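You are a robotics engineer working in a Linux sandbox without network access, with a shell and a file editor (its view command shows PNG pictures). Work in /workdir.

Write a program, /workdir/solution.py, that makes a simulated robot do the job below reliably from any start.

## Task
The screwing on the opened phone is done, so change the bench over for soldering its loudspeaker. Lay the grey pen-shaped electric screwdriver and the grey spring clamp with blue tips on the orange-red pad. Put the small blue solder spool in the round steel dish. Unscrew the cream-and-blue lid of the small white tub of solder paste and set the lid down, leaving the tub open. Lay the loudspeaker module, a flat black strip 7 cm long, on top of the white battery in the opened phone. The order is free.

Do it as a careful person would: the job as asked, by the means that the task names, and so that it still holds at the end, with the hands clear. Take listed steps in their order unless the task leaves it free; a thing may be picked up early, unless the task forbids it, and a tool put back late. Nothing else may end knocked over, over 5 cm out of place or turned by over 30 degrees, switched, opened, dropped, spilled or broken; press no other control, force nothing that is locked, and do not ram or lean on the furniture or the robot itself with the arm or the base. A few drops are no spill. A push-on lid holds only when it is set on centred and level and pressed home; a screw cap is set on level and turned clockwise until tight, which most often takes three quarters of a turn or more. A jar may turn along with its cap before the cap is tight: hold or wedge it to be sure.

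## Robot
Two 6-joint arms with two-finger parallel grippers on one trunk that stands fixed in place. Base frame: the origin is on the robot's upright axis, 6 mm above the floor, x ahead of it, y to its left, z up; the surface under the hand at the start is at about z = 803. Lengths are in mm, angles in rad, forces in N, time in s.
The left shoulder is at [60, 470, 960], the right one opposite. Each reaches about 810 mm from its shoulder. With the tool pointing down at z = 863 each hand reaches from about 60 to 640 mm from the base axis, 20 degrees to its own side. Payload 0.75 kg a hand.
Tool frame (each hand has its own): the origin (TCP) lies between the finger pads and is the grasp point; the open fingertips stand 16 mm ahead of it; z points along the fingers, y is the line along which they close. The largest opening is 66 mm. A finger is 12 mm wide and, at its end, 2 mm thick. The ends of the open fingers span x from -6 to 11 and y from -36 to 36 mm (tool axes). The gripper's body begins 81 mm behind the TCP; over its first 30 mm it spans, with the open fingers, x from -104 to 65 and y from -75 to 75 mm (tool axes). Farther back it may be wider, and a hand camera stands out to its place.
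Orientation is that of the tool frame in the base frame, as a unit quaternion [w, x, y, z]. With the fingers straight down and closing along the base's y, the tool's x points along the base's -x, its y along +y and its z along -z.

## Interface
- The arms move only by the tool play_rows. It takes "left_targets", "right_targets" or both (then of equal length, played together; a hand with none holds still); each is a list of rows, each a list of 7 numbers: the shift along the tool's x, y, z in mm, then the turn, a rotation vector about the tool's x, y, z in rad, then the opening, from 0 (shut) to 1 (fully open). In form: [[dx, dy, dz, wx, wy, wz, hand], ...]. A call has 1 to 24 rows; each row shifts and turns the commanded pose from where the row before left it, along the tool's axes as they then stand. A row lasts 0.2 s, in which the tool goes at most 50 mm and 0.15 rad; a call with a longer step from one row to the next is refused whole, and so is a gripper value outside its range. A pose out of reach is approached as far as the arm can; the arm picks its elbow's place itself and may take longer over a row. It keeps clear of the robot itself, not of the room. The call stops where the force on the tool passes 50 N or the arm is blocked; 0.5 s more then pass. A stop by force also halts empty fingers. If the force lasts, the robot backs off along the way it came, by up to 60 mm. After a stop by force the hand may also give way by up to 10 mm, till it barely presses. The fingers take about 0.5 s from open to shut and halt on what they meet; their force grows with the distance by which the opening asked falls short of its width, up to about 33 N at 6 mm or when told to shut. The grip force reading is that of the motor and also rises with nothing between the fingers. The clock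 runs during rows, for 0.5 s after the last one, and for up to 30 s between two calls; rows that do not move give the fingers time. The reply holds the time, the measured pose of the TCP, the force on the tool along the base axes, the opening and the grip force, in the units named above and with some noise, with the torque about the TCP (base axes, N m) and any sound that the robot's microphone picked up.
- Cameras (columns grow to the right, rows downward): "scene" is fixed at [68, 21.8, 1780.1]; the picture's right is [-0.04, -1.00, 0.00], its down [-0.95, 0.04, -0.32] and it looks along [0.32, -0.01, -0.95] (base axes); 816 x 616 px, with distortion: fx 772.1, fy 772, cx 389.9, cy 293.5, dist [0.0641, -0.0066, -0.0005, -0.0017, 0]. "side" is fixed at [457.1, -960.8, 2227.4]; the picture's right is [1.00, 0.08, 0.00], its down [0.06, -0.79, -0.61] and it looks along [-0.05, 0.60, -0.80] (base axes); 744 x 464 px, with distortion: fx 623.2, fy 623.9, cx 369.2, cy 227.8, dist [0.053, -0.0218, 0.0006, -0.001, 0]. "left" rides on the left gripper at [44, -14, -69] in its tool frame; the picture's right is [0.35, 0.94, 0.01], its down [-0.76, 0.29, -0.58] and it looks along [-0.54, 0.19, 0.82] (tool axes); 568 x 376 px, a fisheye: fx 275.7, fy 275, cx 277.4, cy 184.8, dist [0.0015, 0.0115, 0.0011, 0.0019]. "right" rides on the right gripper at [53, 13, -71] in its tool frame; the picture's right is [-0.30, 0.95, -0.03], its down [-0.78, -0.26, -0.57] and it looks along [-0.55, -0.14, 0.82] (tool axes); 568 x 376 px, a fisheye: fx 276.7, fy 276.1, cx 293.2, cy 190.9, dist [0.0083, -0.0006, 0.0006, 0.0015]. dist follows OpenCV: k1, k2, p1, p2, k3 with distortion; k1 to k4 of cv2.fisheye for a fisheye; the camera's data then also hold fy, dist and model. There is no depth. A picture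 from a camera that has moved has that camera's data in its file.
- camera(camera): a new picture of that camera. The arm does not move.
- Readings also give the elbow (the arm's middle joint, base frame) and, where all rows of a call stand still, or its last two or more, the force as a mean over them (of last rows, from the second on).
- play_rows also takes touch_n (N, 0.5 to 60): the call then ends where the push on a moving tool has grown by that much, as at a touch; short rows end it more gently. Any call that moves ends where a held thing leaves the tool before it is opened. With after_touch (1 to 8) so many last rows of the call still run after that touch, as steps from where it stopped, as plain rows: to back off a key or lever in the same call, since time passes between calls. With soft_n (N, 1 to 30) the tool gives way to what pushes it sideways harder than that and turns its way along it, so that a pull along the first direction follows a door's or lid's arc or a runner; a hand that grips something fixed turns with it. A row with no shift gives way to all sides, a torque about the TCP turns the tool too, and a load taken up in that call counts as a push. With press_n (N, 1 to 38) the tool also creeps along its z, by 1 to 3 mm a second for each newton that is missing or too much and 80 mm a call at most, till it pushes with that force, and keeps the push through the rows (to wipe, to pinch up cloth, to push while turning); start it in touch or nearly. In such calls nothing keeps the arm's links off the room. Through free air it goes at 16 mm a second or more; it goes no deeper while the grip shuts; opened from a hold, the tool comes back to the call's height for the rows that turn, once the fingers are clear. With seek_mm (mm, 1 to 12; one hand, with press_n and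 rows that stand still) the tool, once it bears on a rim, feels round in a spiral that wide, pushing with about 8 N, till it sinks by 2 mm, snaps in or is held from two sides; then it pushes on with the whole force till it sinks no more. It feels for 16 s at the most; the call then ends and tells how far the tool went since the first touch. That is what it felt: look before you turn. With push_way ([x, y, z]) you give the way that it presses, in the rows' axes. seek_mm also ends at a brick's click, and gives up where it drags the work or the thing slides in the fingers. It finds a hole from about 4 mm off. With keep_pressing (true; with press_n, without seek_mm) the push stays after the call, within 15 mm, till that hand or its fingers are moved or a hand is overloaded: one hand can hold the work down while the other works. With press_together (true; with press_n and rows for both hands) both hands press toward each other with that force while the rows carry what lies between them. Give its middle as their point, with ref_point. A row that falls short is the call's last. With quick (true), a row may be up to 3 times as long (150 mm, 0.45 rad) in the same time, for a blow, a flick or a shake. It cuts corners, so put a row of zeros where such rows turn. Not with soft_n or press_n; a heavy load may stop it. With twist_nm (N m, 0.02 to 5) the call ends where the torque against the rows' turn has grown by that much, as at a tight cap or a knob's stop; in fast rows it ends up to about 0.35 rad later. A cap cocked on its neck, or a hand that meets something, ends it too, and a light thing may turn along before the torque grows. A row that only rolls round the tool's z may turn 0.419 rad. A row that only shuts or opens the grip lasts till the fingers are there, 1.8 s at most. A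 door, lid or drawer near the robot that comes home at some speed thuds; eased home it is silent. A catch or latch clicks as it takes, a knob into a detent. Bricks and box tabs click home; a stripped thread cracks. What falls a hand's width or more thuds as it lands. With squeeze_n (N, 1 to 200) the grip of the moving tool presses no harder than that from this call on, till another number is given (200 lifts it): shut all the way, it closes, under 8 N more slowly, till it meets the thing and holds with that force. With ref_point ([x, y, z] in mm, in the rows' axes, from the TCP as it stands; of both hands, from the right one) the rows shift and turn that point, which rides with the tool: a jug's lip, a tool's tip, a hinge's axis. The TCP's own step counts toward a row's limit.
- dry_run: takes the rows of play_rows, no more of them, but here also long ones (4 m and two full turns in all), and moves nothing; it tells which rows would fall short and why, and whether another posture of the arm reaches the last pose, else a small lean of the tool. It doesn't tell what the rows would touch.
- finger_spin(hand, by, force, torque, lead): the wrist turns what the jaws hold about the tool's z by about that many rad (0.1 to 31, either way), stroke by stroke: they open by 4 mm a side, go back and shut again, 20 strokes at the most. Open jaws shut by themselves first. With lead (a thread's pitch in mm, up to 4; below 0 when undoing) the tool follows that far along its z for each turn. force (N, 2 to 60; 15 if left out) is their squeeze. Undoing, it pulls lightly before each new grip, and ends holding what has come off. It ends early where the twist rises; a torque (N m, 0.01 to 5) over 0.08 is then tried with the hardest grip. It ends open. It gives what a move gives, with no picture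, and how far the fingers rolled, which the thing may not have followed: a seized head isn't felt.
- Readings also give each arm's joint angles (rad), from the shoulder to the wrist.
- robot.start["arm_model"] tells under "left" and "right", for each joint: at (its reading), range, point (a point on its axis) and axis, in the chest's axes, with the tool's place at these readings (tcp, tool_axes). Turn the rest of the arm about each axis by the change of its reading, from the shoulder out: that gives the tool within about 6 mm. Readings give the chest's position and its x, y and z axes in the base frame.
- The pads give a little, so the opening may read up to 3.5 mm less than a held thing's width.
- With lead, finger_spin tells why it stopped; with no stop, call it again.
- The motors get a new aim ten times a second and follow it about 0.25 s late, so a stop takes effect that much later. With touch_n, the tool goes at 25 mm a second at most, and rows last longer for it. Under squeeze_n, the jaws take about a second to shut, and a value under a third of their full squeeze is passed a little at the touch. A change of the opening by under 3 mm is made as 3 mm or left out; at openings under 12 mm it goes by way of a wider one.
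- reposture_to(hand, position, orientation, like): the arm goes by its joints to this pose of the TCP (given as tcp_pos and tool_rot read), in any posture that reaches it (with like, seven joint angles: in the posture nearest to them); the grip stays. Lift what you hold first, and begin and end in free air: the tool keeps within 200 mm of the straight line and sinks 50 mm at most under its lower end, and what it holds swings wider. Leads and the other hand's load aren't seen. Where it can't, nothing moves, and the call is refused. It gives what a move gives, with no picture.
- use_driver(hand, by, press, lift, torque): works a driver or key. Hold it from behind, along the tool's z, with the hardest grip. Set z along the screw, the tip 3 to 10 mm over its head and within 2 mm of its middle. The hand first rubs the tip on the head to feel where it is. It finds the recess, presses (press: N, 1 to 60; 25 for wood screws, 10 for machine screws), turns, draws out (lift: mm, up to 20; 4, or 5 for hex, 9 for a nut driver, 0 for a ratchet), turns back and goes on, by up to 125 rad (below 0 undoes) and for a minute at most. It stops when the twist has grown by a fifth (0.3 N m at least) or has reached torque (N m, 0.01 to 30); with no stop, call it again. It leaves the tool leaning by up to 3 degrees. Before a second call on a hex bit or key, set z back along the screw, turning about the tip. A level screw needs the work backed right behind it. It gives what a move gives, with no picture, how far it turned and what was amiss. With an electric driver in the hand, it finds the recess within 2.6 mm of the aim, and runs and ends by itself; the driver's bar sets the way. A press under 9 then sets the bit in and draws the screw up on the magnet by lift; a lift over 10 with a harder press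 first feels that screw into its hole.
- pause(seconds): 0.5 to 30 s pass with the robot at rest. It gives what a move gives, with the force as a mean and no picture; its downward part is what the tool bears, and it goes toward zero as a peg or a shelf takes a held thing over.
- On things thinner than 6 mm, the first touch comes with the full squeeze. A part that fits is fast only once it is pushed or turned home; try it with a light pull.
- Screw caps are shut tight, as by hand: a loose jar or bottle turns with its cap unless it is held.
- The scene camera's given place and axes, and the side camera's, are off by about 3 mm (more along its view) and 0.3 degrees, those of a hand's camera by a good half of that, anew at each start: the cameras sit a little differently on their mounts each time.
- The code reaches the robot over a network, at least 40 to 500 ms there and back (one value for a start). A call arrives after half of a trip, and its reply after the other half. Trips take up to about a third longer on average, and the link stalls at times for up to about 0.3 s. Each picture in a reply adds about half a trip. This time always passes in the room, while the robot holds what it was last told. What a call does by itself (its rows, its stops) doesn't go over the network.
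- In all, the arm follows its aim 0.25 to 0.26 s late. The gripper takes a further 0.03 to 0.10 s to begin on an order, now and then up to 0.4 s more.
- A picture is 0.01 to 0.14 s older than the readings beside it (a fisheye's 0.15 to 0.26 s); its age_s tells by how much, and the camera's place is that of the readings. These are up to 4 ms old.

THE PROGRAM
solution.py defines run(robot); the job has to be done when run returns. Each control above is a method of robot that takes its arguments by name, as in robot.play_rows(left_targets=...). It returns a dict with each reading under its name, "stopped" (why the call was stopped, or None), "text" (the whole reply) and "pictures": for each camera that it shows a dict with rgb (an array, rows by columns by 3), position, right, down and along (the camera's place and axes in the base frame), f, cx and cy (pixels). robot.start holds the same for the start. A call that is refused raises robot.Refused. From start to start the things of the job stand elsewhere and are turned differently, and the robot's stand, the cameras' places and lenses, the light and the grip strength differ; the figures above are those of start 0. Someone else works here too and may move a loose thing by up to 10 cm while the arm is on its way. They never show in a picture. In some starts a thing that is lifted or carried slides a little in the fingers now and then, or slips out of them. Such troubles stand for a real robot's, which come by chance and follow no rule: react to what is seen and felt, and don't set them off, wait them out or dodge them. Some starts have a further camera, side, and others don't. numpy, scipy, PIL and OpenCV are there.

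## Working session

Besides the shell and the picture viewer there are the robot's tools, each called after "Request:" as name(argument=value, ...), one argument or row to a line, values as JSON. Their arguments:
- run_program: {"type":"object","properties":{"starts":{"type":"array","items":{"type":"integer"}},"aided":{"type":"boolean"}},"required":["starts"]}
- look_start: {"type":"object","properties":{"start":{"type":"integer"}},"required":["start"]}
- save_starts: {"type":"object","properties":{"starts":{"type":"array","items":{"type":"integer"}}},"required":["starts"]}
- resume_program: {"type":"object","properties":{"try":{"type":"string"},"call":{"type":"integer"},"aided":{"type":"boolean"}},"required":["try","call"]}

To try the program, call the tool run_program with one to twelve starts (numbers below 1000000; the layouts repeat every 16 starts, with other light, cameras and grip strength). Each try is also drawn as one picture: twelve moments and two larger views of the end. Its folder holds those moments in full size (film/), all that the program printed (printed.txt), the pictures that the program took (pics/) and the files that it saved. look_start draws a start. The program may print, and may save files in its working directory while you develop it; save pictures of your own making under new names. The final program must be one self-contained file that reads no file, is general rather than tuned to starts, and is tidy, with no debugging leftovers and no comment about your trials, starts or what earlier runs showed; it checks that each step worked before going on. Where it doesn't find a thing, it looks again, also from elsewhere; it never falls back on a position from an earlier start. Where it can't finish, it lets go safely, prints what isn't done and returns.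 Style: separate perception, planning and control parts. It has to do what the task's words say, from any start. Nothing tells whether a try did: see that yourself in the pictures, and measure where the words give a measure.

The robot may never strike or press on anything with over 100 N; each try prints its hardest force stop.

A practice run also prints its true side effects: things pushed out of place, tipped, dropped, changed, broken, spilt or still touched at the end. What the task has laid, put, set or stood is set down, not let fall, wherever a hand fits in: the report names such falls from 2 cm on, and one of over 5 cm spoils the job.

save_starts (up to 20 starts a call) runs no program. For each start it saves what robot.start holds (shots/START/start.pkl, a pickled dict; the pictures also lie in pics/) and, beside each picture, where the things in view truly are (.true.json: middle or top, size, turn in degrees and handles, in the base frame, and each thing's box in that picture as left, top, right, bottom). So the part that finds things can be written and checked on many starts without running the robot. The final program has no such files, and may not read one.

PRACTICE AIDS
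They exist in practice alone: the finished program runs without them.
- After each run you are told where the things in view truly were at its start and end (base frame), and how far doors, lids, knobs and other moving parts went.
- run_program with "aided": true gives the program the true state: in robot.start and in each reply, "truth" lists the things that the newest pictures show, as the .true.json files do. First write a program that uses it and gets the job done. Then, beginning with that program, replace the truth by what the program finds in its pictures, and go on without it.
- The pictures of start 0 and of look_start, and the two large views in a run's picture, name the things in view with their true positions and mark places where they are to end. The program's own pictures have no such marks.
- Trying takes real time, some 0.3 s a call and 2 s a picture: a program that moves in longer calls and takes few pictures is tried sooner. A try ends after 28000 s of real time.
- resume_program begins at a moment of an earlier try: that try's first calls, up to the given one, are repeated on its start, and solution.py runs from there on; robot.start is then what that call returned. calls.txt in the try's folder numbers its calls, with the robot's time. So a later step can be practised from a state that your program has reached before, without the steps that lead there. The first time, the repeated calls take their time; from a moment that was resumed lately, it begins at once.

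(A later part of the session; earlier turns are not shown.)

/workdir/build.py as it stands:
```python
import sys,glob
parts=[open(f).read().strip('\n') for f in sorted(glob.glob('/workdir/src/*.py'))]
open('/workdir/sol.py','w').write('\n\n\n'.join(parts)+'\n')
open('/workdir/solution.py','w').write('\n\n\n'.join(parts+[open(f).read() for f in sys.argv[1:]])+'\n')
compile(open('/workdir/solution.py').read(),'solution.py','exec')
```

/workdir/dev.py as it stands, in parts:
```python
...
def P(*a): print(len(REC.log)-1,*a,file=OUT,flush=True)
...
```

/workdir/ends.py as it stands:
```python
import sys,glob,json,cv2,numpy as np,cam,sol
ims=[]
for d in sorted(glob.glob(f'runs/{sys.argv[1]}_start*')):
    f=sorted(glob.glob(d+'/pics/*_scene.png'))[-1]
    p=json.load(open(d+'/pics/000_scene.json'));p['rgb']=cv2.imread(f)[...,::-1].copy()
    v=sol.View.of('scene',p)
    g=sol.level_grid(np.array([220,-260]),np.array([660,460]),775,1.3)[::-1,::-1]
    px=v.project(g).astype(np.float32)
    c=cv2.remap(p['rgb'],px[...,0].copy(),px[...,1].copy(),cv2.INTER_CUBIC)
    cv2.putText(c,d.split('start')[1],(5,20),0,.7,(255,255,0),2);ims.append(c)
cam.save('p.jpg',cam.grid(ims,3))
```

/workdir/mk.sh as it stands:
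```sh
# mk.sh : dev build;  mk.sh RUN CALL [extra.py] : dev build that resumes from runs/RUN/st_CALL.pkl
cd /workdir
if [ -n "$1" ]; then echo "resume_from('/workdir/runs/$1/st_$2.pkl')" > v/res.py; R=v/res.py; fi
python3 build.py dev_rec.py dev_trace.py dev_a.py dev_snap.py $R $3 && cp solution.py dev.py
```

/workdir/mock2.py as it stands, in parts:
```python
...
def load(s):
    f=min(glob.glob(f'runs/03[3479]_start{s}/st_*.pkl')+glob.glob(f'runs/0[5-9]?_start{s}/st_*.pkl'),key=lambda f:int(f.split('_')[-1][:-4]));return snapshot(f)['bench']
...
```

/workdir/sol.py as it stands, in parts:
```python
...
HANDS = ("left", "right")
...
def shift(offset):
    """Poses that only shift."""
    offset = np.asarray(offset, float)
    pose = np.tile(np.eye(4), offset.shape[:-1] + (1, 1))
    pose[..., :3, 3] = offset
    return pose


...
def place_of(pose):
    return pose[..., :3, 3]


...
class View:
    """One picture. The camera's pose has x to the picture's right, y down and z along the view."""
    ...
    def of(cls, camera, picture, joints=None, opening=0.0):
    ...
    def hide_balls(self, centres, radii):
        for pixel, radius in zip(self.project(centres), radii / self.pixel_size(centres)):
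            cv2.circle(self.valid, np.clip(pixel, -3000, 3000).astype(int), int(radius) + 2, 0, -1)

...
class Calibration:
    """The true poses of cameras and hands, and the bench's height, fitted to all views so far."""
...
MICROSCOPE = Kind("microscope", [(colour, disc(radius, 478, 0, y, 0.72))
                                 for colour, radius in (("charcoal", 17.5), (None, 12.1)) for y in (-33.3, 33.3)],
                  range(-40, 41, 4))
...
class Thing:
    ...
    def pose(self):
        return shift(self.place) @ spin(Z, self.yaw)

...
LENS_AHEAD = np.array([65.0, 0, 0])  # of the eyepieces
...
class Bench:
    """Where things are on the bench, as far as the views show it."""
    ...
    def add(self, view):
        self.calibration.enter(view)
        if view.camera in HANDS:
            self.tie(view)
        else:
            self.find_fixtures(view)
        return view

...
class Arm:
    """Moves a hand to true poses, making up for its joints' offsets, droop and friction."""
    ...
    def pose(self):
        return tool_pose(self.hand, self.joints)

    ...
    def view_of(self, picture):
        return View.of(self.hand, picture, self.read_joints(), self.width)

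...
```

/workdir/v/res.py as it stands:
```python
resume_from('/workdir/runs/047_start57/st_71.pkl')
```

```bash
cd /workdir && export OMP_NUM_THREADS=1 OPENBLAS_NUM_THREADS=1 && cat > t74.py <<'E'
# replays the survey's pictures of logged runs and prints how the fixtures move with the calibration
from mock2 import *
np.set_printoptions(precision=0,suppress=True,linewidth=170)
def go(d):
    L=pickle.load(open(f'runs/{d}/log.pkl','rb'));C=Calibration()
    class Lk: readings=L[0][2];arms=[]
    A={h:Arm(Lk,h,C) for h in HANDS};first=[a.view_of(L[0][2]['pictures'][h]) for h,a in A.items()]
    B=None;o=[]
    for n,k,r in L[1:]:
        if n!='camera': Lk.readings=r;continue
        c=k['camera'];p=r['pictures'][c]
        if c=='scene':
            v=View.of(c,p);[v.hide_balls(*a.balls) for a in A.values()]
            if B: B.add(v);break
            B=Bench(C,lambda:v,first)
        else: B.add(A[c].view_of(p))
        m=B.things[MICROSCOPE];o.append(np.r_[place_of(m.pose@shift(B.scale*(LENS_AHEAD+[-45,-9,280]))),np.degrees(m.yaw)])
    m=B.things[MICROSCOPE];e=np.r_[place_of(m.pose@shift(B.scale*(LENS_AHEAD+[-45,-9,280]))),np.degrees(m.yaw)]
    print(d,e,*[x-e for x in (o[0],o[1],o[2],o[5],o[-1])],flush=True)
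if __name__=='__main__':
    from multiprocessing import Pool
    with Pool(2) as P: P.map(go,[f'051_start{s}' for s in (153,150,151,152,154,155,156,158)])
E
python3 t74.py
```

```text
051_start153 [409.  68. 983.   6.] [ 1. -1. 19. -1.] [-2. -1.  4. -1.] [-3.  1.  3. -1.] [-4. -0.  1. -0.] [0. 0. 0. 0.]
051_start150 [401. -27. 941.  -7.] [-2.  3. 10.  0.] [-3.  3. 14.  0.] [-1.  1.  4.  0.] [-1.  1.  3.  0.] [-1. -2. -0.  0.]
051_start152 [ 333.   84. 1072.   -2.] [-3. -1. 20.  1.] [-1. -0. 19.  1.] [1. 4. 1. 1.] [ 2.  2. -0.  1.] [-1. -0.  0.  0.]
051_start151 [372. 103. 956.   6.] [-2. -5. 18.  1.] [-1.  1.  6.  1.] [0. 2. 2. 1.] [ 1.  3. -0.  1.] [1. 2. 0. 1.]
051_start154 [ 383.   78. 1087.    2.] [-5. -2. 20. -1.] [-4. -1.  4. -1.] [-4. -0.  2. -1.] [-4. -2.  2. -0.] [ 0. -2. -0. -0.]
051_start155 [428.  38. 969.   1.] [-4.  2. 15.  0.] [-5. -0. 11.  0.] [-2. -1.  3.  0.] [-2.  0. -0. -0.] [ 0. -1. -0.  0.]
051_start156 [ 393.   39. 1103.   -5.] [-0.  3.  3. -0.] [ 1.  3.  1. -0.] [ 1.  3.  1. -0.] [ 1.  3. -2.  0.] [ 1.  3. -0.  0.]
051_start158 [372. 107. 991.  -3.] [-6. -2. 13. -0.] [-8. -2. 13. -0.] [-4. -2.  3. -0.] [-3. -2. -1. -0.] [ 1. -1. -0.  0.]
```

```bash
cd /workdir && export OMP_NUM_THREADS=1 OPENBLAS_NUM_THREADS=1 && awk 'length>120' solution.py; sh mk.sh && cp -r src src_052
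```

```text
(no output)
```

Request:
run_program(
  starts=[159,160,161,162,163,164,165,166,167,168,169,170],
)

```text
start 159: the program ran to its end; ended at 598 s after 190 calls; force stops 0; side effects: none; picture: runs/052_start159/film.png
truly, at the start (base frame, mm): electric screwdriver middle [337.0, -93.0, 757.0], turned -81.0 degrees; heat pad middle [458.0, -22.0, 763.0], turned -88.0 degrees; solder spool middle [268.0, 174.0, 761.0], turned -86.0 degrees; parts dish top [290.0, 304.0, 750.0], turned -96.0 degrees; solder paste tub middle [259.0, 95.0, 757.0], turned -70.0 degrees; loudspeaker module middle [302.0, 73.0, 750.0], turned 2.0 degrees; phone battery middle [279.0, -14.0, 756.0], turned -84.0 degrees; spring clamp middle [275.0, -225.0, 754.0], turned -3.0 degrees; red test probe middle [329.0, 68.0, 954.0], turned 98.0 degrees; tighten button middle [337.0, -90.0, 767.0], slid to -0.0 (shut 0.0, open 1.0); loosen button middle [339.0, -105.0, 766.0], slid to -0.0 (shut 0.0, open 1.0); opened phone middle [280.0, -27.0, 755.0], turned -84.0 degrees; padded envelope middle [284.0, -45.0, 750.0], turned -100.0 degrees; screwdriver bit middle [324.0, -15.0, 758.0], turned to 0.0 degrees (shut 0.0, open 360.0); focus knob middle [446.0, 117.0, 1071.0], turned to -0.0 degrees (shut -150.0, open 150.0); lint-free wipe middle [288.0, -172.0, 751.0], its own corners [[246.0, -144.0, 749.0], [253.0, -209.0, 749.0], [330.0, -200.0, 749.0], [323.0, -138.0, 749.0]], 100% lying open
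truly, at the end (base frame, mm): electric screwdriver middle [447.0, -26.0, 773.0], turned -130.0 degrees; heat pad middle [458.0, -22.0, 763.0], turned -88.0 degrees; solder spool middle [302.0, 307.0, 764.0], turned -90.0 degrees; parts dish top [294.0, 305.0, 750.0], turned -96.0 degrees; solder paste tub middle [253.0, 93.0, 757.0], turned -70.0 degrees; loudspeaker module middle [276.0, -12.0, 759.0], turned 95.0 degrees; phone battery middle [277.0, -15.0, 756.0], turned -84.0 degrees; spring clamp middle [492.0, -43.0, 769.0], turned -130.0 degrees; spray trigger middle [281.0, -416.0, 760.0], turned to -0.0 degrees (shut 0.0, open 22.0); 9 V battery middle [413.0, -535.0, 772.0], turned -68.0 degrees; pliers arm middle [388.0, -464.0, 752.0], turned to 0.0 degrees (shut 0.0, open 28.0); alcohol sprayer middle [294.0, -375.0, 764.0], turned 4.0 degrees; orange pliers middle [383.0, -455.0, 752.0], turned -3.0 degrees; large USB connector middle [449.0, -438.0, 752.0], turned -12.0 degrees; white cable middle [391.0, -343.0, 756.0]; parts dish middle [294.0, 305.0, 757.0], turned -96.0 degrees
truly, parts that move: tighten button slides from 0 (shut) to 1 (open) mm: -0 at the start, -0 to -0 on the way, -0 at the end; loosen button slides from 0 (shut) to 1 (open) mm: -0 at the start, -0 to -0 on the way, -0 at the end; screwdriver bit turns from 0 (shut) to 360 (open) degrees: 0 at the start, 0 to 0 on the way, 0 at the end; focus knob turns from -150 (shut) to 150 (open) degrees: -0 at the start, -0 to -0 on the way, -0 at the end; spray trigger turns from 0 (shut) to 22 (open) degrees: -0 at the start, -0 to -0 on the way, -0 at the end; pliers arm turns from 0 (shut) to 28 (open) degrees: 0 at the start, 0 to 0 on the way, 0 at the end; clamp arm turns from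 0 (shut) to 26 (open) degrees: -0 at the start, -0 to -0 on the way, -0 at the end; tweezers leg turns from 0 (shut) to 4 (open) degrees: -0 at the start, -0 to -0 on the way, -0 at the end
The bench is changed over.

start 160: the program ran to its end; ended at 545 s after 186 calls; force stops 0; side effects: none; picture: runs/052_start160/film.png
truly, at the start (base frame, mm): electric screwdriver middle [413.0, -95.0, 812.0], turned -80.0 degrees; heat pad middle [545.0, -15.0, 819.0], turned -87.0 degrees; solder spool middle [339.0, 233.0, 816.0], turned -147.0 degrees; parts dish top [338.0, 329.0, 805.0], turned -74.0 degrees; solder paste tub middle [358.0, 116.0, 812.0], turned -82.0 degrees; loudspeaker module middle [373.0, 86.0, 805.0], turned 3.0 degrees; phone battery middle [349.0, -10.0, 810.0], turned -84.0 degrees; spring clamp middle [348.0, -240.0, 810.0], turned -2.0 degrees; red test probe middle [402.0, 81.0, 1027.0], turned 108.0 degrees; hex bolt middle [404.0, 212.0, 809.0], turned -78.0 degrees; plastic washer middle [382.0, 183.0, 804.0], turned -69.0 degrees; tub lid middle [358.0, 116.0, 823.0], turned -82.0 degrees; wire offcut middle [388.0, 243.0, 804.0], turned -103.0 degrees; microscope head middle [446.0, 92.0, 1156.0], slid to -0.0 (shut -21.0, open 21.0); small circuit board middle [402.0, 155.0, 804.0], turned -33.0 degrees; flat screwdriver middle [454.0, 326.0, 829.0], turned -84.0 degrees
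truly, at the end (base frame, mm): electric screwdriver middle [546.0, -11.0, 829.0], turned -130.0 degrees; heat pad middle [544.0, -14.0, 819.0], turned -88.0 degrees; solder spool middle [348.0, 317.0, 821.0], turned -141.0 degrees; parts dish top [342.0, 326.0, 805.0], turned -74.0 degrees; solder paste tub middle [353.0, 125.0, 812.0], turned -82.0 degrees; loudspeaker module middle [345.0, -6.0, 815.0], turned 106.0 degrees; phone battery middle [347.0, -8.0, 810.0], turned -84.0 degrees; spring clamp middle [578.0, -45.0, 826.0], turned -121.0 degrees; spray trigger middle [358.0, -449.0, 815.0], turned to -0.0 degrees (shut 0.0, open 22.0); alcohol sprayer middle [372.0, -403.0, 820.0], turned 4.0 degrees; long driver bit middle [332.0, -347.0, 805.0], turned -34.0 degrees; cotton bud middle [353.0, -336.0, 805.0], turned -25.0 degrees; parts dish middle [342.0, 326.0, 813.0], turned -74.0 degrees; pliers arm middle [476.0, -500.0, 807.0], turned to -0.0 degrees (shut 0.0, open 28.0); orange pliers middle [470.0, -489.0, 807.0], turned -2.0 degrees; thin rubber ring middle [321.0, -279.0, 804.0], turned -87.0 degrees
truly, parts that move: microscope head slides from -21 (shut) to 21 (open) mm: -0 at the start, -0 to -0 on the way, -0 at the end; tighten button slides from 0 (shut) to 1 (open) mm: -0 at the start, -0 to -0 on the way, -0 at the end; screwdriver bit turns from 0 (shut) to 360 (open) degrees: -0 at the start, -0 to -0 on the way, -0 at the end; loosen button slides from 0 (shut) to 1 (open) mm: -0 at the start, -0 to -0 on the way, -0 at the end; spray trigger turns from 0 (shut) to 22 (open) degrees: -0 at the start, -0 to -0 on the way, -0 at the end; pliers arm turns from 0 (shut) to 28 (open) degrees: -0 at the start, -0 to -0 on the way, -0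 at the end; sprung jaw slides from 0 (shut) to 15 (open) mm: -0 at the start, -0 to -0 on the way, -0 at the end; clamp arm turns from 0 (shut) to 26 (open) degrees: -0 at the start, -0 to -0 on the way, -0 at the end
The bench is changed over.

start 161: the program ran to its end; ended at 521 s after 183 calls; force stops 0; side effects: none; picture: runs/052_start161/film.png
truly, at the start (base frame, mm): electric screwdriver middle [338.0, -78.0, 783.0], turned -85.0 degrees; heat pad middle [472.0, -12.0, 789.0], turned -93.0 degrees; solder spool middle [302.0, 230.0, 787.0], turned 52.0 degrees; parts dish top [318.0, 340.0, 776.0], turned -105.0 degrees; solder paste tub middle [305.0, 172.0, 783.0], turned -96.0 degrees; loudspeaker module middle [315.0, 100.0, 776.0], turned -3.0 degrees; phone battery middle [283.0, 10.0, 781.0], turned -90.0 degrees; spring clamp middle [263.0, -216.0, 780.0], turned -3.0 degrees; red test probe middle [343.0, 93.0, 990.0], turned 101.0 degrees; microscope head middle [386.0, 99.0, 1114.0], slid to -0.0 (shut -20.0, open 20.0); flat screwdriver middle [414.0, 323.0, 799.0], turned -89.0 degrees; red jumper lead middle [475.0, 359.0, 778.0]; pliers arm middle [511.0, 405.0, 778.0], turned to 0.0 degrees (shut 0.0, open 28.0); red pliers middle [522.0, 399.0, 777.0], turned -143.0 degrees; focus knob middle [470.0, 135.0, 1114.0], turned to -0.0 degrees (shut -150.0, open 150.0); tin lid middle [505.0, 344.0, 776.0], turned -78.0 degrees
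truly, at the end (base frame, mm): electric screwdriver middle [470.0, -4.0, 799.0], turned -140.0 degrees; heat pad middle [472.0, -12.0, 789.0], turned -93.0 degrees; solder spool middle [308.0, 337.0, 791.0], turned 87.0 degrees; parts dish top [315.0, 339.0, 776.0], turned -106.0 degrees; solder paste tub middle [308.0, 173.0, 783.0], turned -96.0 degrees; loudspeaker module middle [280.0, 12.0, 785.0], turned 90.0 degrees; phone battery middle [281.0, 11.0, 781.0], turned -89.0 degrees; spring clamp middle [490.0, -40.0, 796.0], turned 40.0 degrees; 9 V battery middle [376.0, -554.0, 799.0], turned -93.0 degrees; spray trigger middle [252.0, -412.0, 784.0], turned to -0.0 degrees (shut 0.0, open 22.0); pliers arm middle [363.0, -472.0, 778.0], turned to 0.0 degrees (shut 0.0, open 28.0); orange pliers middle [358.0, -461.0, 778.0], turned -7.0 degrees; alcohol sprayer middle [268.0, -369.0, 788.0], turned 0.0 degrees; large USB connector middle [438.0, -430.0, 778.0], turned -21.0 degrees; parts dish middle [315.0, 339.0, 784.0], turned -106.0 degrees; cotton bud middle [240.0, -338.0, 776.0], turned -70.0 degrees
truly, parts that move: microscope head slides from -20 (shut) to 20 (open) mm: -0 at the start, -0 to -0 on the way, -0 at the end; pliers arm turns from 0 (shut) to 28 (open) degrees: 0 at the start, 0 to 0 on the way, 0 at the end; focus knob turns from -150 (shut) to 150 (open) degrees: -0 at the start, -0 to -0 on the way, -0 at the end; tighten button slides from 0 (shut) to 1 (open) mm: -0 at the start, -0 to -0 on the way, -0 at the end; loosen button slides from 0 (shut) to 1 (open) mm: -0 at the start, -0 to -0 on the way, -0 at the end; screwdriver bit turns from 0 (shut) to 360 (open) degrees: 0 at the start, 0 to 0 on the way, 0 at the end; spray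 trigger turns from 0 (shut) to 22 (open) degrees: -0 at the start, -0 to -0 on the way, -0 at the end; sprung jaw slides from 0 (shut) to 15 (open) mm: -0 at the start, -0 to -0 on the way, -0 at the end
The bench is changed over.

start 162: the program ran to its end; ended at 593 s after 186 calls; force stops 0; side effects: none; picture: runs/052_start162/film.png
truly, at the start (base frame, mm): electric screwdriver middle [372.0, -131.0, 749.0], turned -79.0 degrees; heat pad middle [492.0, -55.0, 755.0], turned -87.0 degrees; solder spool middle [315.0, 94.0, 753.0], turned 77.0 degrees; parts dish top [301.0, 259.0, 742.0], turned -79.0 degrees; solder paste tub middle [301.0, 140.0, 749.0], turned -81.0 degrees; loudspeaker module middle [332.0, 34.0, 742.0], turned 3.0 degrees; phone battery middle [312.0, -53.0, 747.0], turned -83.0 degrees; spring clamp middle [315.0, -264.0, 746.0], turned -1.0 degrees; red test probe middle [360.0, 31.0, 946.0], turned 114.0 degrees; focus knob middle [475.0, 83.0, 1064.0], turned to -0.0 degrees (shut -150.0, open 150.0); microscope head middle [400.0, 41.0, 1064.0], slid to -0.0 (shut -19.0, open 19.0); flat screwdriver middle [404.0, 256.0, 765.0], turned -83.0 degrees; tighten button middle [372.0, -127.0, 758.0], slid to -0.0 (shut 0.0, open 1.0); sprung jaw middle [408.0, 210.0, 752.0], slid to -0.0 (shut 0.0, open 14.0); loosen button middle [375.0, -143.0, 758.0], slid to -0.0 (shut 0.0, open 1.0); hex bolt middle [386.0, 150.0, 746.0], turned -79.0 degrees
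truly, at the end (base frame, mm): electric screwdriver middle [484.0, -59.0, 765.0], turned -129.0 degrees; heat pad middle [492.0, -55.0, 755.0], turned -87.0 degrees; solder spool middle [294.0, 247.0, 757.0], turned 130.0 degrees; parts dish top [299.0, 255.0, 742.0], turned -77.0 degrees; solder paste tub middle [301.0, 138.0, 749.0], turned -84.0 degrees; loudspeaker module middle [311.0, -52.0, 751.0], turned -48.0 degrees; phone battery middle [310.0, -54.0, 747.0], turned -83.0 degrees; spring clamp middle [522.0, -70.0, 761.0], turned 51.0 degrees; parts dish middle [299.0, 255.0, 750.0], turned -77.0 degrees; tub lid middle [368.0, 288.0, 742.0], turned -107.0 degrees; flat screwdriver middle [404.0, 256.0, 765.0], turned -83.0 degrees; blank card middle [399.0, 238.0, 741.0], turned -87.0 degrees; sprung jaw middle [408.0, 210.0, 752.0], slid to -0.0 (shut 0.0, open 14.0); plastic washer middle [355.0, 131.0, 742.0], turned -75.0 degrees; hex bolt middle [386.0, 150.0, 746.0], turned -79.0 degrees; board holder middle [433.0, 210.0, 749.0], turned 1.0 degrees
truly, parts that move: focus knob turns from -150 (shut) to 150 (open) degrees: -0 at the start, -0 to -0 on the way, -0 at the end; microscope head slides from -19 (shut) to 19 (open) mm: -0 at the start, -0 to -0 on the way, -0 at the end; tighten button slides from 0 (shut) to 1 (open) mm: -0 at the start, -0 to -0 on the way, -0 at the end; sprung jaw slides from 0 (shut) to 14 (open) mm: -0 at the start, -0 to -0 on the way, -0 at the end; loosen button slides from 0 (shut) to 1 (open) mm: -0 at the start, -0 to -0 on the way, -0 at the end; screwdriver bit turns from 0 (shut) to 360 (open) degrees: 0 at the start, 0 to 0 on the way, 0 at the end; spray trigger turns from 0 (shut) to 22 (open) degrees: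 -0 at the start, -0 to -0 on the way, -0 at the end; pliers arm turns from 0 (shut) to 28 (open) degrees: -0 at the start, -0 to -0 on the way, -0 at the end
The bench is changed over.

start 163: the program ran to its end; ended at 516 s after 200 calls; force stops 0; side effects: none; picture: runs/052_start163/film.png
truly, at the start (base frame, mm): electric screwdriver middle [367.0, -111.0, 824.0], turned -84.0 degrees; heat pad middle [504.0, -40.0, 830.0], turned -91.0 degrees; solder spool middle [321.0, 208.0, 828.0], turned 47.0 degrees; parts dish top [314.0, 340.0, 816.0], turned -79.0 degrees; solder paste tub middle [316.0, 132.0, 823.0], turned -100.0 degrees; loudspeaker module middle [339.0, 73.0, 816.0], turned -2.0 degrees; phone battery middle [308.0, -22.0, 822.0], turned -88.0 degrees; spring clamp middle [296.0, -256.0, 820.0], turned -10.0 degrees; red test probe middle [368.0, 66.0, 1039.0], turned 102.0 degrees; tighten button middle [368.0, -107.0, 834.0], slid to -0.0 (shut 0.0, open 1.0); loosen button middle [369.0, -124.0, 834.0], slid to -0.0 (shut 0.0, open 1.0); microscope head middle [413.0, 74.0, 1169.0], slid to -0.0 (shut -21.0, open 21.0); padded envelope middle [313.0, -55.0, 815.0], turned -103.0 degrees; opened phone middle [308.0, -36.0, 822.0], turned -88.0 degrees; screwdriver bit middle [358.0, -25.0, 825.0], turned to -0.0 degrees (shut 0.0, open 360.0); lint-free wipe middle [309.0, -194.0, 817.0], its own corners [[265.0, -161.0, 815.0], [268.0, -232.0, 815.0], [353.0, -228.0, 815.0], [350.0, -160.0, 815.0]], 100% lying open
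truly, at the end (base frame, mm): electric screwdriver middle [501.0, -33.0, 841.0], turned -141.0 degrees; heat pad middle [505.0, -40.0, 830.0], turned -91.0 degrees; solder spool middle [307.0, 342.0, 832.0], turned 56.0 degrees; parts dish top [316.0, 338.0, 816.0], turned -79.0 degrees; solder paste tub middle [316.0, 130.0, 823.0], turned -99.0 degrees; loudspeaker module middle [305.0, -20.0, 826.0], turned 88.0 degrees; phone battery middle [306.0, -20.0, 822.0], turned -88.0 degrees; spring clamp middle [526.0, -74.0, 837.0], turned -141.0 degrees; spray trigger middle [287.0, -461.0, 826.0], turned to -0.0 degrees (shut 0.0, open 22.0); alcohol sprayer middle [304.0, -417.0, 831.0], turned 0.0 degrees; orange pliers middle [396.0, -510.0, 819.0], turned -6.0 degrees; pliers arm middle [402.0, -521.0, 819.0], turned to -0.0 degrees (shut 0.0, open 28.0); long driver bit middle [268.0, -358.0, 816.0], turned -38.0 degrees; parts dish middle [316.0, 338.0, 825.0], turned -79.0 degrees; cotton bud middle [290.0, -348.0, 816.0], turned -29.0 degrees; 9 V battery middle [418.0, -602.0, 840.0], turned -94.0 degrees
truly, parts that move: tighten button slides from 0 (shut) to 1 (open) mm: -0 at the start, -0 to -0 on the way, -0 at the end; loosen button slides from 0 (shut) to 1 (open) mm: -0 at the start, -0 to -0 on the way, -0 at the end; microscope head slides from -21 (shut) to 21 (open) mm: -0 at the start, -0 to -0 on the way, -0 at the end; screwdriver bit turns from 0 (shut) to 360 (open) degrees: -0 at the start, -0 to -0 on the way, -0 at the end; spray trigger turns from 0 (shut) to 22 (open) degrees: -0 at the start, -0 to -0 on the way, -0 at the end; pliers arm turns from 0 (shut) to 28 (open) degrees: -0 at the start, -0 to -0 on the way, -0 at the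 end; sprung jaw slides from 0 (shut) to 16 (open) mm: -0 at the start, -0 to -0 on the way, -0 at the end; clamp arm turns from 0 (shut) to 26 (open) degrees: -0 at the start, -0 to -0 on the way, -0 at the end
The bench is changed over.

start 164: the program ran to its end; ended at 595 s after 189 calls; force stops 0; side effects: none; picture: runs/052_start164/film.png
truly, at the start (base frame, mm): electric screwdriver middle [376.0, -187.0, 807.0], turned -88.0 degrees; heat pad middle [516.0, -127.0, 813.0], turned -96.0 degrees; solder spool middle [357.0, 62.0, 811.0], turned 37.0 degrees; parts dish top [344.0, 256.0, 800.0], turned -89.0 degrees; solder paste tub middle [352.0, 113.0, 806.0], turned -82.0 degrees; loudspeaker module middle [361.0, -4.0, 799.0], turned -6.0 degrees; phone battery middle [324.0, -94.0, 805.0], turned -92.0 degrees; spring clamp middle [302.0, -323.0, 804.0], turned -8.0 degrees; red test probe middle [390.0, -12.0, 1020.0], turned 95.0 degrees; tub lid middle [352.0, 113.0, 818.0], turned -43.0 degrees; loosen button middle [377.0, -200.0, 817.0], slid to -0.0 (shut 0.0, open 1.0); plastic washer middle [402.0, 95.0, 799.0], turned 96.0 degrees; tighten button middle [376.0, -183.0, 817.0], slid to -0.0 (shut 0.0, open 1.0); heat-shrink sleeve middle [451.0, -210.0, 819.0], turned -135.0 degrees; small circuit board middle [400.0, 60.0, 799.0], turned -41.0 degrees; hex bolt middle [438.0, 110.0, 804.0], turned -88.0 degrees
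truly, at the end (base frame, mm): electric screwdriver middle [523.0, -119.0, 823.0], turned -140.0 degrees; heat pad middle [516.0, -127.0, 813.0], turned -96.0 degrees; solder spool middle [332.0, 254.0, 815.0], turned 76.0 degrees; parts dish top [341.0, 255.0, 800.0], turned -90.0 degrees; solder paste tub middle [349.0, 108.0, 806.0], turned -80.0 degrees; loudspeaker module middle [324.0, -93.0, 809.0], turned -92.0 degrees; phone battery middle [323.0, -93.0, 805.0], turned -92.0 degrees; spring clamp middle [533.0, -161.0, 820.0], turned 40.0 degrees; alcohol sprayer middle [288.0, -482.0, 812.0], turned -2.0 degrees; spray trigger middle [270.0, -526.0, 808.0], turned to -0.0 degrees (shut 0.0, open 22.0); cotton bud middle [272.0, -465.0, 799.0], turned -64.0 degrees; white cable middle [378.0, -452.0, 803.0]; long driver bit middle [255.0, -417.0, 799.0], turned -46.0 degrees; yellow toothbrush middle [367.0, -402.0, 803.0], turned -14.0 degrees; needle probe middle [388.0, -370.0, 803.0], turned -10.0 degrees; orange pliers middle [376.0, -582.0, 802.0], turned -10.0 degrees
truly, parts that move: loosen button slides from 0 (shut) to 1 (open) mm: -0 at the start, -0 to -0 on the way, -0 at the end; tighten button slides from 0 (shut) to 1 (open) mm: -0 at the start, -0 to -0 on the way, -0 at the end; spray trigger turns from 0 (shut) to 22 (open) degrees: -0 at the start, -0 to -0 on the way, -0 at the end; sprung jaw slides from 0 (shut) to 15 (open) mm: -0 at the start, -0 to -0 on the way, -0 at the end; clamp arm turns from 0 (shut) to 26 (open) degrees: -0 at the start, -0 to -0 on the way, -0 at the end; screwdriver bit turns from 0 (shut) to 360 (open) degrees: 0 at the start, 0 to 0 on the way, 0 at the end; tweezers leg turns from 0 (shut) to 4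 (open) degrees: -0 at the start, -0 to -0 on the way, -0 at the end; tweezers leg turns from 0 (shut) to 2 (open) degrees: -0 at the start, -0 to -0 on the way, -0 at the end
The bench is changed over.

start 165: the program ran to its end; ended at 587 s after 192 calls; force stops 0; side effects: none; picture: runs/052_start165/film.png
truly, at the start (base frame, mm): electric screwdriver middle [445.0, -96.0, 822.0], turned -78.0 degrees; heat pad middle [574.0, -9.0, 828.0], turned -85.0 degrees; solder spool middle [328.0, 130.0, 826.0], turned -9.0 degrees; parts dish top [332.0, 344.0, 814.0], turned -102.0 degrees; solder paste tub middle [375.0, 194.0, 821.0], turned -98.0 degrees; loudspeaker module middle [396.0, 84.0, 814.0], turned 5.0 degrees; phone battery middle [376.0, -13.0, 820.0], turned -81.0 degrees; spring clamp middle [391.0, -249.0, 818.0], turned 0.0 degrees; red test probe middle [426.0, 81.0, 1038.0], turned 110.0 degrees; lint-free wipe middle [397.0, -185.0, 815.0], its own corners [[349.0, -157.0, 812.0], [361.0, -228.0, 812.0], [445.0, -213.0, 812.0], [434.0, -146.0, 812.0]], 100% lying open; tub lid middle [375.0, 194.0, 833.0], turned -31.0 degrees; loosen button middle [449.0, -109.0, 832.0], slid to -0.0 (shut 0.0, open 1.0); tighten button middle [445.0, -92.0, 832.0], slid to -0.0 (shut 0.0, open 1.0); padded envelope middle [385.0, -46.0, 813.0], turned -96.0 degrees; opened phone middle [378.0, -26.0, 820.0], turned -81.0 degrees; flat screwdriver middle [468.0, 329.0, 838.0], turned -81.0 degrees
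truly, at the end (base frame, mm): electric screwdriver middle [567.0, -16.0, 839.0], turned -131.0 degrees; heat pad middle [574.0, -9.0, 828.0], turned -85.0 degrees; solder spool middle [334.0, 354.0, 830.0], turned 2.0 degrees; parts dish top [332.0, 345.0, 814.0], turned -103.0 degrees; solder paste tub middle [377.0, 194.0, 821.0], turned -99.0 degrees; loudspeaker module middle [378.0, -13.0, 824.0], turned -76.0 degrees; phone battery middle [375.0, -13.0, 820.0], turned -81.0 degrees; spring clamp middle [532.0, 7.0, 835.0], turned -130.0 degrees; spray trigger middle [390.0, -461.0, 824.0], turned to -0.0 degrees (shut 0.0, open 22.0); alcohol sprayer middle [387.0, -414.0, 829.0], turned 24.0 degrees; parts dish middle [332.0, 345.0, 823.0], turned -103.0 degrees; cotton bud middle [395.0, -340.0, 814.0], turned -23.0 degrees; thin rubber ring middle [360.0, -284.0, 813.0], turned -85.0 degrees; orange pliers middle [520.0, -489.0, 816.0], turned 1.0 degrees; pliers arm middle [526.0, -500.0, 817.0], turned to -0.0 degrees (shut 0.0, open 28.0); blank card middle [463.0, 310.0, 812.0], turned -85.0 degrees
truly, parts that move: loosen button slides from 0 (shut) to 1 (open) mm: -0 at the start, -0 to -0 on the way, -0 at the end; tighten button slides from 0 (shut) to 1 (open) mm: -0 at the start, -0 to -0 on the way, -0 at the end; clamp arm turns from 0 (shut) to 26 (open) degrees: -0 at the start, -0 to -0 on the way, -0 at the end; screwdriver bit turns from 0 (shut) to 360 (open) degrees: 0 at the start, 0 to 0 on the way, 0 at the end; spray trigger turns from 0 (shut) to 22 (open) degrees: -0 at the start, -0 to -0 on the way, -0 at the end; pliers arm turns from 0 (shut) to 28 (open) degrees: -0 at the start, -0 to -0 on the way, -0 at the end; sprung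 jaw slides from 0 (shut) to 15 (open) mm: -0 at the start, -0 to -0 on the way, -0 at the end; tweezers leg turns from 0 (shut) to 4 (open) degrees: -0 at the start, -0 to -0 on the way, -0 at the end
The bench is changed over.

start 166: the program ran to its end; ended at 541 s after 202 calls; force stops 0; side effects: none; picture: runs/052_start166/film.png
truly, at the start (base frame, mm): electric screwdriver middle [383.0, -176.0, 706.0], turned -89.0 degrees; heat pad middle [508.0, -125.0, 712.0], turned -97.0 degrees; solder spool middle [357.0, 57.0, 709.0], turned 78.0 degrees; parts dish top [376.0, 227.0, 699.0], turned -88.0 degrees; solder paste tub middle [348.0, 104.0, 706.0], turned -110.0 degrees; loudspeaker module middle [373.0, -14.0, 699.0], turned -7.0 degrees; phone battery middle [339.0, -93.0, 704.0], turned -93.0 degrees; spring clamp middle [307.0, -291.0, 703.0], turned -11.0 degrees; microscope head middle [438.0, -19.0, 1006.0], slid to -0.0 (shut -19.0, open 19.0); red test probe middle [398.0, -22.0, 893.0], turned 89.0 degrees; focus knob middle [515.0, 8.0, 1006.0], turned to -0.0 degrees (shut -150.0, open 150.0); red test lead middle [664.0, -239.0, 828.0]; grey test probe middle [490.0, -364.0, 724.0], turned 150.0 degrees; tweezers leg middle [519.0, -206.0, 715.0], turned to -0.0 degrees (shut 0.0, open 4.0); masking tape middle [508.0, -323.0, 706.0], turned -84.0 degrees; bent tweezers middle [522.0, -211.0, 714.0], turned -146.0 degrees
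truly, at the end (base frame, mm): electric screwdriver middle [537.0, -121.0, 719.0], turned -120.0 degrees; heat pad middle [508.0, -124.0, 712.0], turned -97.0 degrees; solder spool middle [369.0, 220.0, 713.0], turned 111.0 degrees; parts dish top [376.0, 224.0, 699.0], turned -88.0 degrees; solder paste tub middle [348.0, 102.0, 706.0], turned -109.0 degrees; loudspeaker module middle [338.0, -92.0, 708.0], turned -86.0 degrees; phone battery middle [338.0, -93.0, 704.0], turned -93.0 degrees; spring clamp middle [472.0, -130.0, 718.0], turned -90.0 degrees; alcohol sprayer middle [289.0, -442.0, 712.0], turned 8.0 degrees; spray trigger middle [280.0, -482.0, 708.0], turned to -0.0 degrees (shut 0.0, open 22.0); orange pliers middle [378.0, -523.0, 701.0], turned -11.0 degrees; pliers arm middle [381.0, -533.0, 701.0], turned to -0.0 degrees (shut 0.0, open 28.0); cotton bud middle [298.0, -375.0, 699.0], turned -34.0 degrees; white cable middle [406.0, -413.0, 702.0]; yellow toothbrush middle [373.0, -364.0, 702.0], turned -15.0 degrees; 9 V battery middle [399.0, -616.0, 720.0], turned -114.0 degrees
truly, parts that move: microscope head slides from -19 (shut) to 19 (open) mm: -0 at the start, -0 to -0 on the way, -0 at the end; focus knob turns from -150 (shut) to 150 (open) degrees: -0 at the start, -0 to -0 on the way, -0 at the end; tweezers leg turns from 0 (shut) to 4 (open) degrees: -0 at the start, -0 to -0 on the way, -0 at the end; spray trigger turns from 0 (shut) to 22 (open) degrees: -0 at the start, -0 to -0 on the way, -0 at the end; pliers arm turns from 0 (shut) to 28 (open) degrees: -0 at the start, -0 to -0 on the way, -0 at the end; sprung jaw slides from 0 (shut) to 14 (open) mm: -0 at the start, -0 to -0 on the way, -0 at the end; loosen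 button slides from 0 (shut) to 1 (open) mm: -0 at the start, -0 to -0 on the way, -0 at the end; tighten button slides from 0 (shut) to 1 (open) mm: -0 at the start, -0 to -0 on the way, -0 at the end
The bench is changed over.

start 167: the program ran to its end; ended at 564 s after 197 calls; force stops 0; side effects: none; picture: runs/052_start167/film.png
truly, at the start (base frame, mm): electric screwdriver middle [388.0, -50.0, 717.0], turned -76.0 degrees; heat pad middle [499.0, 28.0, 723.0], turned -84.0 degrees; solder spool middle [322.0, 142.0, 721.0], turned -167.0 degrees; parts dish top [297.0, 327.0, 711.0], turned -81.0 degrees; solder paste tub middle [304.0, 203.0, 717.0], turned -95.0 degrees; loudspeaker module middle [342.0, 107.0, 710.0], turned 6.0 degrees; phone battery middle [326.0, 21.0, 715.0], turned -80.0 degrees; spring clamp middle [339.0, -182.0, 714.0], turned 2.0 degrees; focus knob middle [477.0, 161.0, 1020.0], turned to -0.0 degrees (shut -150.0, open 150.0); red test probe middle [368.0, 104.0, 907.0], turned 107.0 degrees; microscope head middle [406.0, 116.0, 1020.0], slid to -0.0 (shut -19.0, open 19.0); flat screwdriver middle [400.0, 323.0, 732.0], turned -80.0 degrees; sprung jaw middle [405.0, 279.0, 720.0], slid to -0.0 (shut 0.0, open 14.0); board holder middle [431.0, 281.0, 717.0], turned 3.0 degrees; plastic shim middle [489.0, 225.0, 718.0], turned -84.0 degrees; perforated board middle [449.0, 229.0, 709.0], turned -84.0 degrees
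truly, at the end (base frame, mm): electric screwdriver middle [498.0, 30.0, 732.0], turned -129.0 degrees; heat pad middle [499.0, 28.0, 723.0], turned -84.0 degrees; solder spool middle [305.0, 318.0, 725.0], turned -136.0 degrees; parts dish top [300.0, 324.0, 711.0], turned -81.0 degrees; solder paste tub middle [306.0, 203.0, 717.0], turned -94.0 degrees; loudspeaker module middle [320.0, 24.0, 719.0], turned 105.0 degrees; phone battery middle [325.0, 22.0, 715.0], turned -80.0 degrees; spring clamp middle [529.0, -5.0, 728.0], turned -119.0 degrees; spray trigger middle [360.0, -365.0, 719.0], turned to -0.0 degrees (shut 0.0, open 22.0); parts dish middle [300.0, 324.0, 718.0], turned -81.0 degrees; alcohol sprayer middle [369.0, -324.0, 723.0], turned 8.0 degrees; 9 V battery middle [491.0, -471.0, 731.0], turned -69.0 degrees; pliers arm middle [467.0, -403.0, 712.0], turned to -0.0 degrees (shut 0.0, open 28.0); button middle [501.0, -619.0, 759.0], slid to -0.0 (shut 0.0, open 1.0); orange pliers middle [461.0, -394.0, 712.0], turned 2.0 degrees; red jumper lead middle [449.0, 364.0, 715.0]
truly, parts that move: focus knob turns from -150 (shut) to 150 (open) degrees: -0 at the start, -0 to -0 on the way, -0 at the end; microscope head slides from -19 (shut) to 19 (open) mm: -0 at the start, -0 to -0 on the way, -0 at the end; sprung jaw slides from 0 (shut) to 14 (open) mm: -0 at the start, -0 to -0 on the way, -0 at the end; tighten button slides from 0 (shut) to 1 (open) mm: -0 at the start, -0 to -0 on the way, -0 at the end; loosen button slides from 0 (shut) to 1 (open) mm: -0 at the start, -0 to -0 on the way, -0 at the end; screwdriver bit turns from 0 (shut) to 360 (open) degrees: 0 at the start, 0 to 0 on the way, 0 at the end; spray trigger turns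 from 0 (shut) to 22 (open) degrees: -0 at the start, -0 to -0 on the way, -0 at the end; pliers arm turns from 0 (shut) to 28 (open) degrees: -0 at the start, -0 to -0 on the way, -0 at the end
Trying to lay the clamp on the pad: stopped in row 18 (right hand): the held thing left the tool; the commanded pose is now the measured one.
The bench is changed over.

start 168: the program ran to its end; ended at 482 s after 187 calls; force stops 0; side effects: none; picture: runs/052_start168/film.png
truly, at the start (base frame, mm): electric screwdriver middle [336.0, -86.0, 804.0], turned -84.0 degrees; heat pad middle [469.0, -18.0, 810.0], turned -92.0 degrees; solder spool middle [273.0, 141.0, 809.0], turned 73.0 degrees; parts dish top [293.0, 355.0, 797.0], turned -92.0 degrees; solder paste tub middle [295.0, 211.0, 803.0], turned -81.0 degrees; loudspeaker module middle [309.0, 92.0, 796.0], turned -2.0 degrees; phone battery middle [278.0, 0.0, 802.0], turned -88.0 degrees; spring clamp middle [262.0, -223.0, 801.0], turned -6.0 degrees; tighten button middle [336.0, -83.0, 814.0], slid to -0.0 (shut 0.0, open 1.0); loosen button middle [338.0, -99.0, 813.0], slid to -0.0 (shut 0.0, open 1.0); heat-shrink sleeve middle [411.0, -104.0, 815.0], turned -131.0 degrees; red test probe middle [337.0, 86.0, 1013.0], turned 93.0 degrees; screwdriver bit middle [327.0, -3.0, 805.0], turned to 0.0 degrees (shut 0.0, open 360.0); flat screwdriver middle [405.0, 320.0, 821.0], turned -88.0 degrees; padded envelope middle [283.0, -32.0, 795.0], turned -103.0 degrees; opened phone middle [279.0, -13.0, 802.0], turned -88.0 degrees
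truly, at the end (base frame, mm): electric screwdriver middle [468.0, -10.0, 820.0], turned -140.0 degrees; heat pad middle [469.0, -18.0, 810.0], turned -92.0 degrees; solder spool middle [284.0, 349.0, 813.0], turned 104.0 degrees; parts dish top [293.0, 353.0, 797.0], turned -92.0 degrees; solder paste tub middle [296.0, 212.0, 803.0], turned -82.0 degrees; loudspeaker module middle [278.0, 1.0, 806.0], turned 92.0 degrees; phone battery middle [277.0, 0.0, 802.0], turned -88.0 degrees; spring clamp middle [490.0, -43.0, 817.0], turned 41.0 degrees; spray trigger middle [257.0, -426.0, 806.0], turned to -0.0 degrees (shut 0.0, open 22.0); pliers arm middle [368.0, -484.0, 799.0], turned to 0.0 degrees (shut 0.0, open 28.0); orange pliers middle [363.0, -474.0, 798.0], turned -6.0 degrees; alcohol sprayer middle [274.0, -383.0, 811.0], turned 0.0 degrees; 9 V battery middle [386.0, -577.0, 819.0], turned -118.0 degrees; parts dish middle [293.0, 353.0, 805.0], turned -92.0 degrees; large USB connector middle [458.0, -400.0, 800.0], turned -34.0 degrees; long driver bit middle [239.0, -326.0, 796.0], turned -38.0 degrees
truly, parts that move: tighten button slides from 0 (shut) to 1 (open) mm: -0 at the start, -0 to -0 on the way, -0 at the end; loosen button slides from 0 (shut) to 1 (open) mm: -0 at the start, -0 to -0 on the way, -0 at the end; screwdriver bit turns from 0 (shut) to 360 (open) degrees: 0 at the start, 0 to 0 on the way, -0 at the end; spray trigger turns from 0 (shut) to 22 (open) degrees: -0 at the start, -0 to -0 on the way, -0 at the end; pliers arm turns from 0 (shut) to 28 (open) degrees: 0 at the start, 0 to 0 on the way, 0 at the end; sprung jaw slides from 0 (shut) to 16 (open) mm: -0 at the start, -0 to -0 on the way, -0 at the end; clamp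 arm turns from 0 (shut) to 26 (open) degrees: -0 at the start, -0 to -0 on the way, -0 at the end; tweezers leg turns from 0 (shut) to 4 (open) degrees: -0 at the start, -0 to -0 on the way, -0 at the end
The bench is changed over.

start 169: the program ran to its end; ended at 597 s after 204 calls; force stops 0; side effects: none; picture: runs/052_start169/film.png
truly, at the start (base frame, mm): electric screwdriver middle [430.0, -87.0, 737.0], turned -76.0 degrees; heat pad middle [542.0, -8.0, 742.0], turned -84.0 degrees; solder spool middle [344.0, 109.0, 741.0], turned 122.0 degrees; parts dish top [348.0, 295.0, 730.0], turned -88.0 degrees; solder paste tub middle [363.0, 181.0, 736.0], turned -91.0 degrees; loudspeaker module middle [382.0, 72.0, 730.0], turned 6.0 degrees; phone battery middle [367.0, -15.0, 735.0], turned -80.0 degrees; spring clamp middle [380.0, -226.0, 733.0], turned 4.0 degrees; red test probe middle [409.0, 69.0, 928.0], turned 96.0 degrees; microscope head middle [448.0, 82.0, 1043.0], slid to -0.0 (shut -19.0, open 19.0); focus knob middle [519.0, 126.0, 1043.0], turned to -0.0 degrees (shut -150.0, open 150.0); loosen button middle [433.0, -98.0, 745.0], slid to -0.0 (shut 0.0, open 1.0); tighten button middle [430.0, -84.0, 746.0], slid to -0.0 (shut 0.0, open 1.0); lint-free wipe middle [388.0, -167.0, 731.0], its own corners [[345.0, -143.0, 728.0], [357.0, -206.0, 728.0], [432.0, -191.0, 728.0], [420.0, -132.0, 728.0]], 100% lying open; clamp arm middle [388.0, -234.0, 734.0], turned to -0.0 degrees (shut 0.0, open 26.0); small USB connector middle [452.0, -203.0, 731.0], turned 116.0 degrees
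truly, at the end (base frame, mm): electric screwdriver middle [539.0, -10.0, 752.0], turned -131.0 degrees; heat pad middle [542.0, -7.0, 742.0], turned -84.0 degrees; solder spool middle [343.0, 283.0, 745.0], turned 144.0 degrees; parts dish top [348.0, 290.0, 730.0], turned -88.0 degrees; solder paste tub middle [365.0, 179.0, 736.0], turned -91.0 degrees; loudspeaker module middle [372.0, -12.0, 739.0], turned -40.0 degrees; phone battery middle [368.0, -17.0, 735.0], turned -80.0 degrees; spring clamp middle [570.0, -41.0, 748.0], turned -121.0 degrees; spray trigger middle [402.0, -405.0, 739.0], turned to -0.0 degrees (shut 0.0, open 22.0); alcohol sprayer middle [411.0, -364.0, 743.0], turned 8.0 degrees; parts dish middle [348.0, 290.0, 738.0], turned -88.0 degrees; long driver bit middle [372.0, -316.0, 730.0], turned -30.0 degrees; cotton bud middle [391.0, -305.0, 730.0], turned -21.0 degrees; 9 V battery middle [524.0, -516.0, 751.0], turned -119.0 degrees; pliers arm middle [510.0, -443.0, 732.0], turned to -0.0 degrees (shut 0.0, open 28.0); orange pliers middle [504.0, -435.0, 731.0], turned 2.0 degrees
truly, parts that move: microscope head slides from -19 (shut) to 19 (open) mm: -0 at the start, -0 to -0 on the way, -0 at the end; focus knob turns from -150 (shut) to 150 (open) degrees: -0 at the start, -0 to -0 on the way, -0 at the end; loosen button slides from 0 (shut) to 1 (open) mm: -0 at the start, -0 to -0 on the way, -0 at the end; tighten button slides from 0 (shut) to 1 (open) mm: -0 at the start, -0 to -0 on the way, -0 at the end; clamp arm turns from 0 (shut) to 26 (open) degrees: -0 at the start, -0 to -0 on the way, -0 at the end; spray trigger turns from 0 (shut) to 22 (open) degrees: -0 at the start, -0 to -0 on the way, -0 at the end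; pliers arm turns from 0 (shut) to 28 (open) degrees: -0 at the start, -0 to -0 on the way, -0 at the end; sprung jaw slides from 0 (shut) to 14 (open) mm: -0 at the start, -0 to -0 on the way, -0 at the end
Trying to lay the screwdriver on the pad: stopped in row 3 (right hand): the held thing left the tool; the commanded pose is now the measured one.
The bench is changed over.

start 170: the program ran to its end; ended at 552 s after 194 calls; force stops 0; side effects: none; picture: runs/052_start170/film.png
truly, at the start (base frame, mm): electric screwdriver middle [394.0, -98.0, 814.0], turned -81.0 degrees; heat pad middle [526.0, -20.0, 820.0], turned -88.0 degrees; solder spool middle [316.0, 209.0, 818.0], turned -118.0 degrees; parts dish top [322.0, 319.0, 806.0], turned -102.0 degrees; solder paste tub middle [337.0, 145.0, 813.0], turned -100.0 degrees; loudspeaker module middle [356.0, 82.0, 806.0], turned 2.0 degrees; phone battery middle [331.0, -13.0, 812.0], turned -84.0 degrees; spring clamp middle [328.0, -241.0, 811.0], turned -3.0 degrees; red test probe middle [385.0, 77.0, 1027.0], turned 105.0 degrees; microscope head middle [429.0, 87.0, 1155.0], slid to -0.0 (shut -21.0, open 21.0); focus knob middle [512.0, 130.0, 1155.0], turned to -0.0 degrees (shut -150.0, open 150.0); tighten button middle [394.0, -95.0, 824.0], slid to -0.0 (shut 0.0, open 1.0); loosen button middle [397.0, -111.0, 824.0], slid to -0.0 (shut 0.0, open 1.0); padded envelope middle [337.0, -46.0, 805.0], turned -99.0 degrees; opened phone middle [332.0, -26.0, 812.0], turned -84.0 degrees; lint-free wipe middle [341.0, -184.0, 807.0], its own corners [[296.0, -153.0, 805.0], [303.0, -224.0, 805.0], [387.0, -214.0, 805.0], [380.0, -148.0, 805.0]], 100% lying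 open
truly, at the end (base frame, mm): electric screwdriver middle [522.0, -30.0, 831.0], turned -131.0 degrees; heat pad middle [526.0, -20.0, 820.0], turned -88.0 degrees; solder spool middle [332.0, 312.0, 822.0], turned -110.0 degrees; parts dish top [324.0, 318.0, 806.0], turned -103.0 degrees; solder paste tub middle [337.0, 144.0, 813.0], turned -100.0 degrees; loudspeaker module middle [331.0, -13.0, 816.0], turned 91.0 degrees; phone battery middle [332.0, -11.0, 812.0], turned -84.0 degrees; spring clamp middle [489.0, -12.0, 829.0], turned -131.0 degrees; spray trigger middle [335.0, -449.0, 816.0], turned to -0.0 degrees (shut 0.0, open 22.0); alcohol sprayer middle [349.0, -404.0, 821.0], turned 4.0 degrees; long driver bit middle [310.0, -348.0, 806.0], turned -35.0 degrees; cotton bud middle [331.0, -337.0, 806.0], turned -26.0 degrees; pliers arm middle [452.0, -501.0, 809.0], turned to -0.0 degrees (shut 0.0, open 28.0); orange pliers middle [446.0, -490.0, 808.0], turned -3.0 degrees; parts dish middle [324.0, 318.0, 815.0], turned -103.0 degrees; 9 V battery middle [482.0, -596.0, 830.0], turned -78.0 degrees
truly, parts that move: microscope head slides from -21 (shut) to 21 (open) mm: -0 at the start, -0 to -0 on the way, -0 at the end; focus knob turns from -150 (shut) to 150 (open) degrees: -0 at the start, -0 to -0 on the way, -0 at the end; tighten button slides from 0 (shut) to 1 (open) mm: -0 at the start, -0 to -0 on the way, -0 at the end; loosen button slides from 0 (shut) to 1 (open) mm: -0 at the start, -0 to -0 on the way, -0 at the end; screwdriver bit turns from 0 (shut) to 360 (open) degrees: 0 at the start, 0 to 0 on the way, 0 at the end; spray trigger turns from 0 (shut) to 22 (open) degrees: -0 at the start, -0 to -0 on the way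, -0 at the end; pliers arm turns from 0 (shut) to 28 (open) degrees: -0 at the start, -0 to -0 on the way, -0 at the end; sprung jaw slides from 0 (shut) to 16 (open) mm: -0 at the start, -0 to -0 on the way, -0 at the end
The bench is changed over.
```

```bash
cd /workdir && export OMP_NUM_THREADS=1 OPENBLAS_NUM_THREADS=1; python3 build.py; python3 ends.py 052
```

```text
(no output)
```

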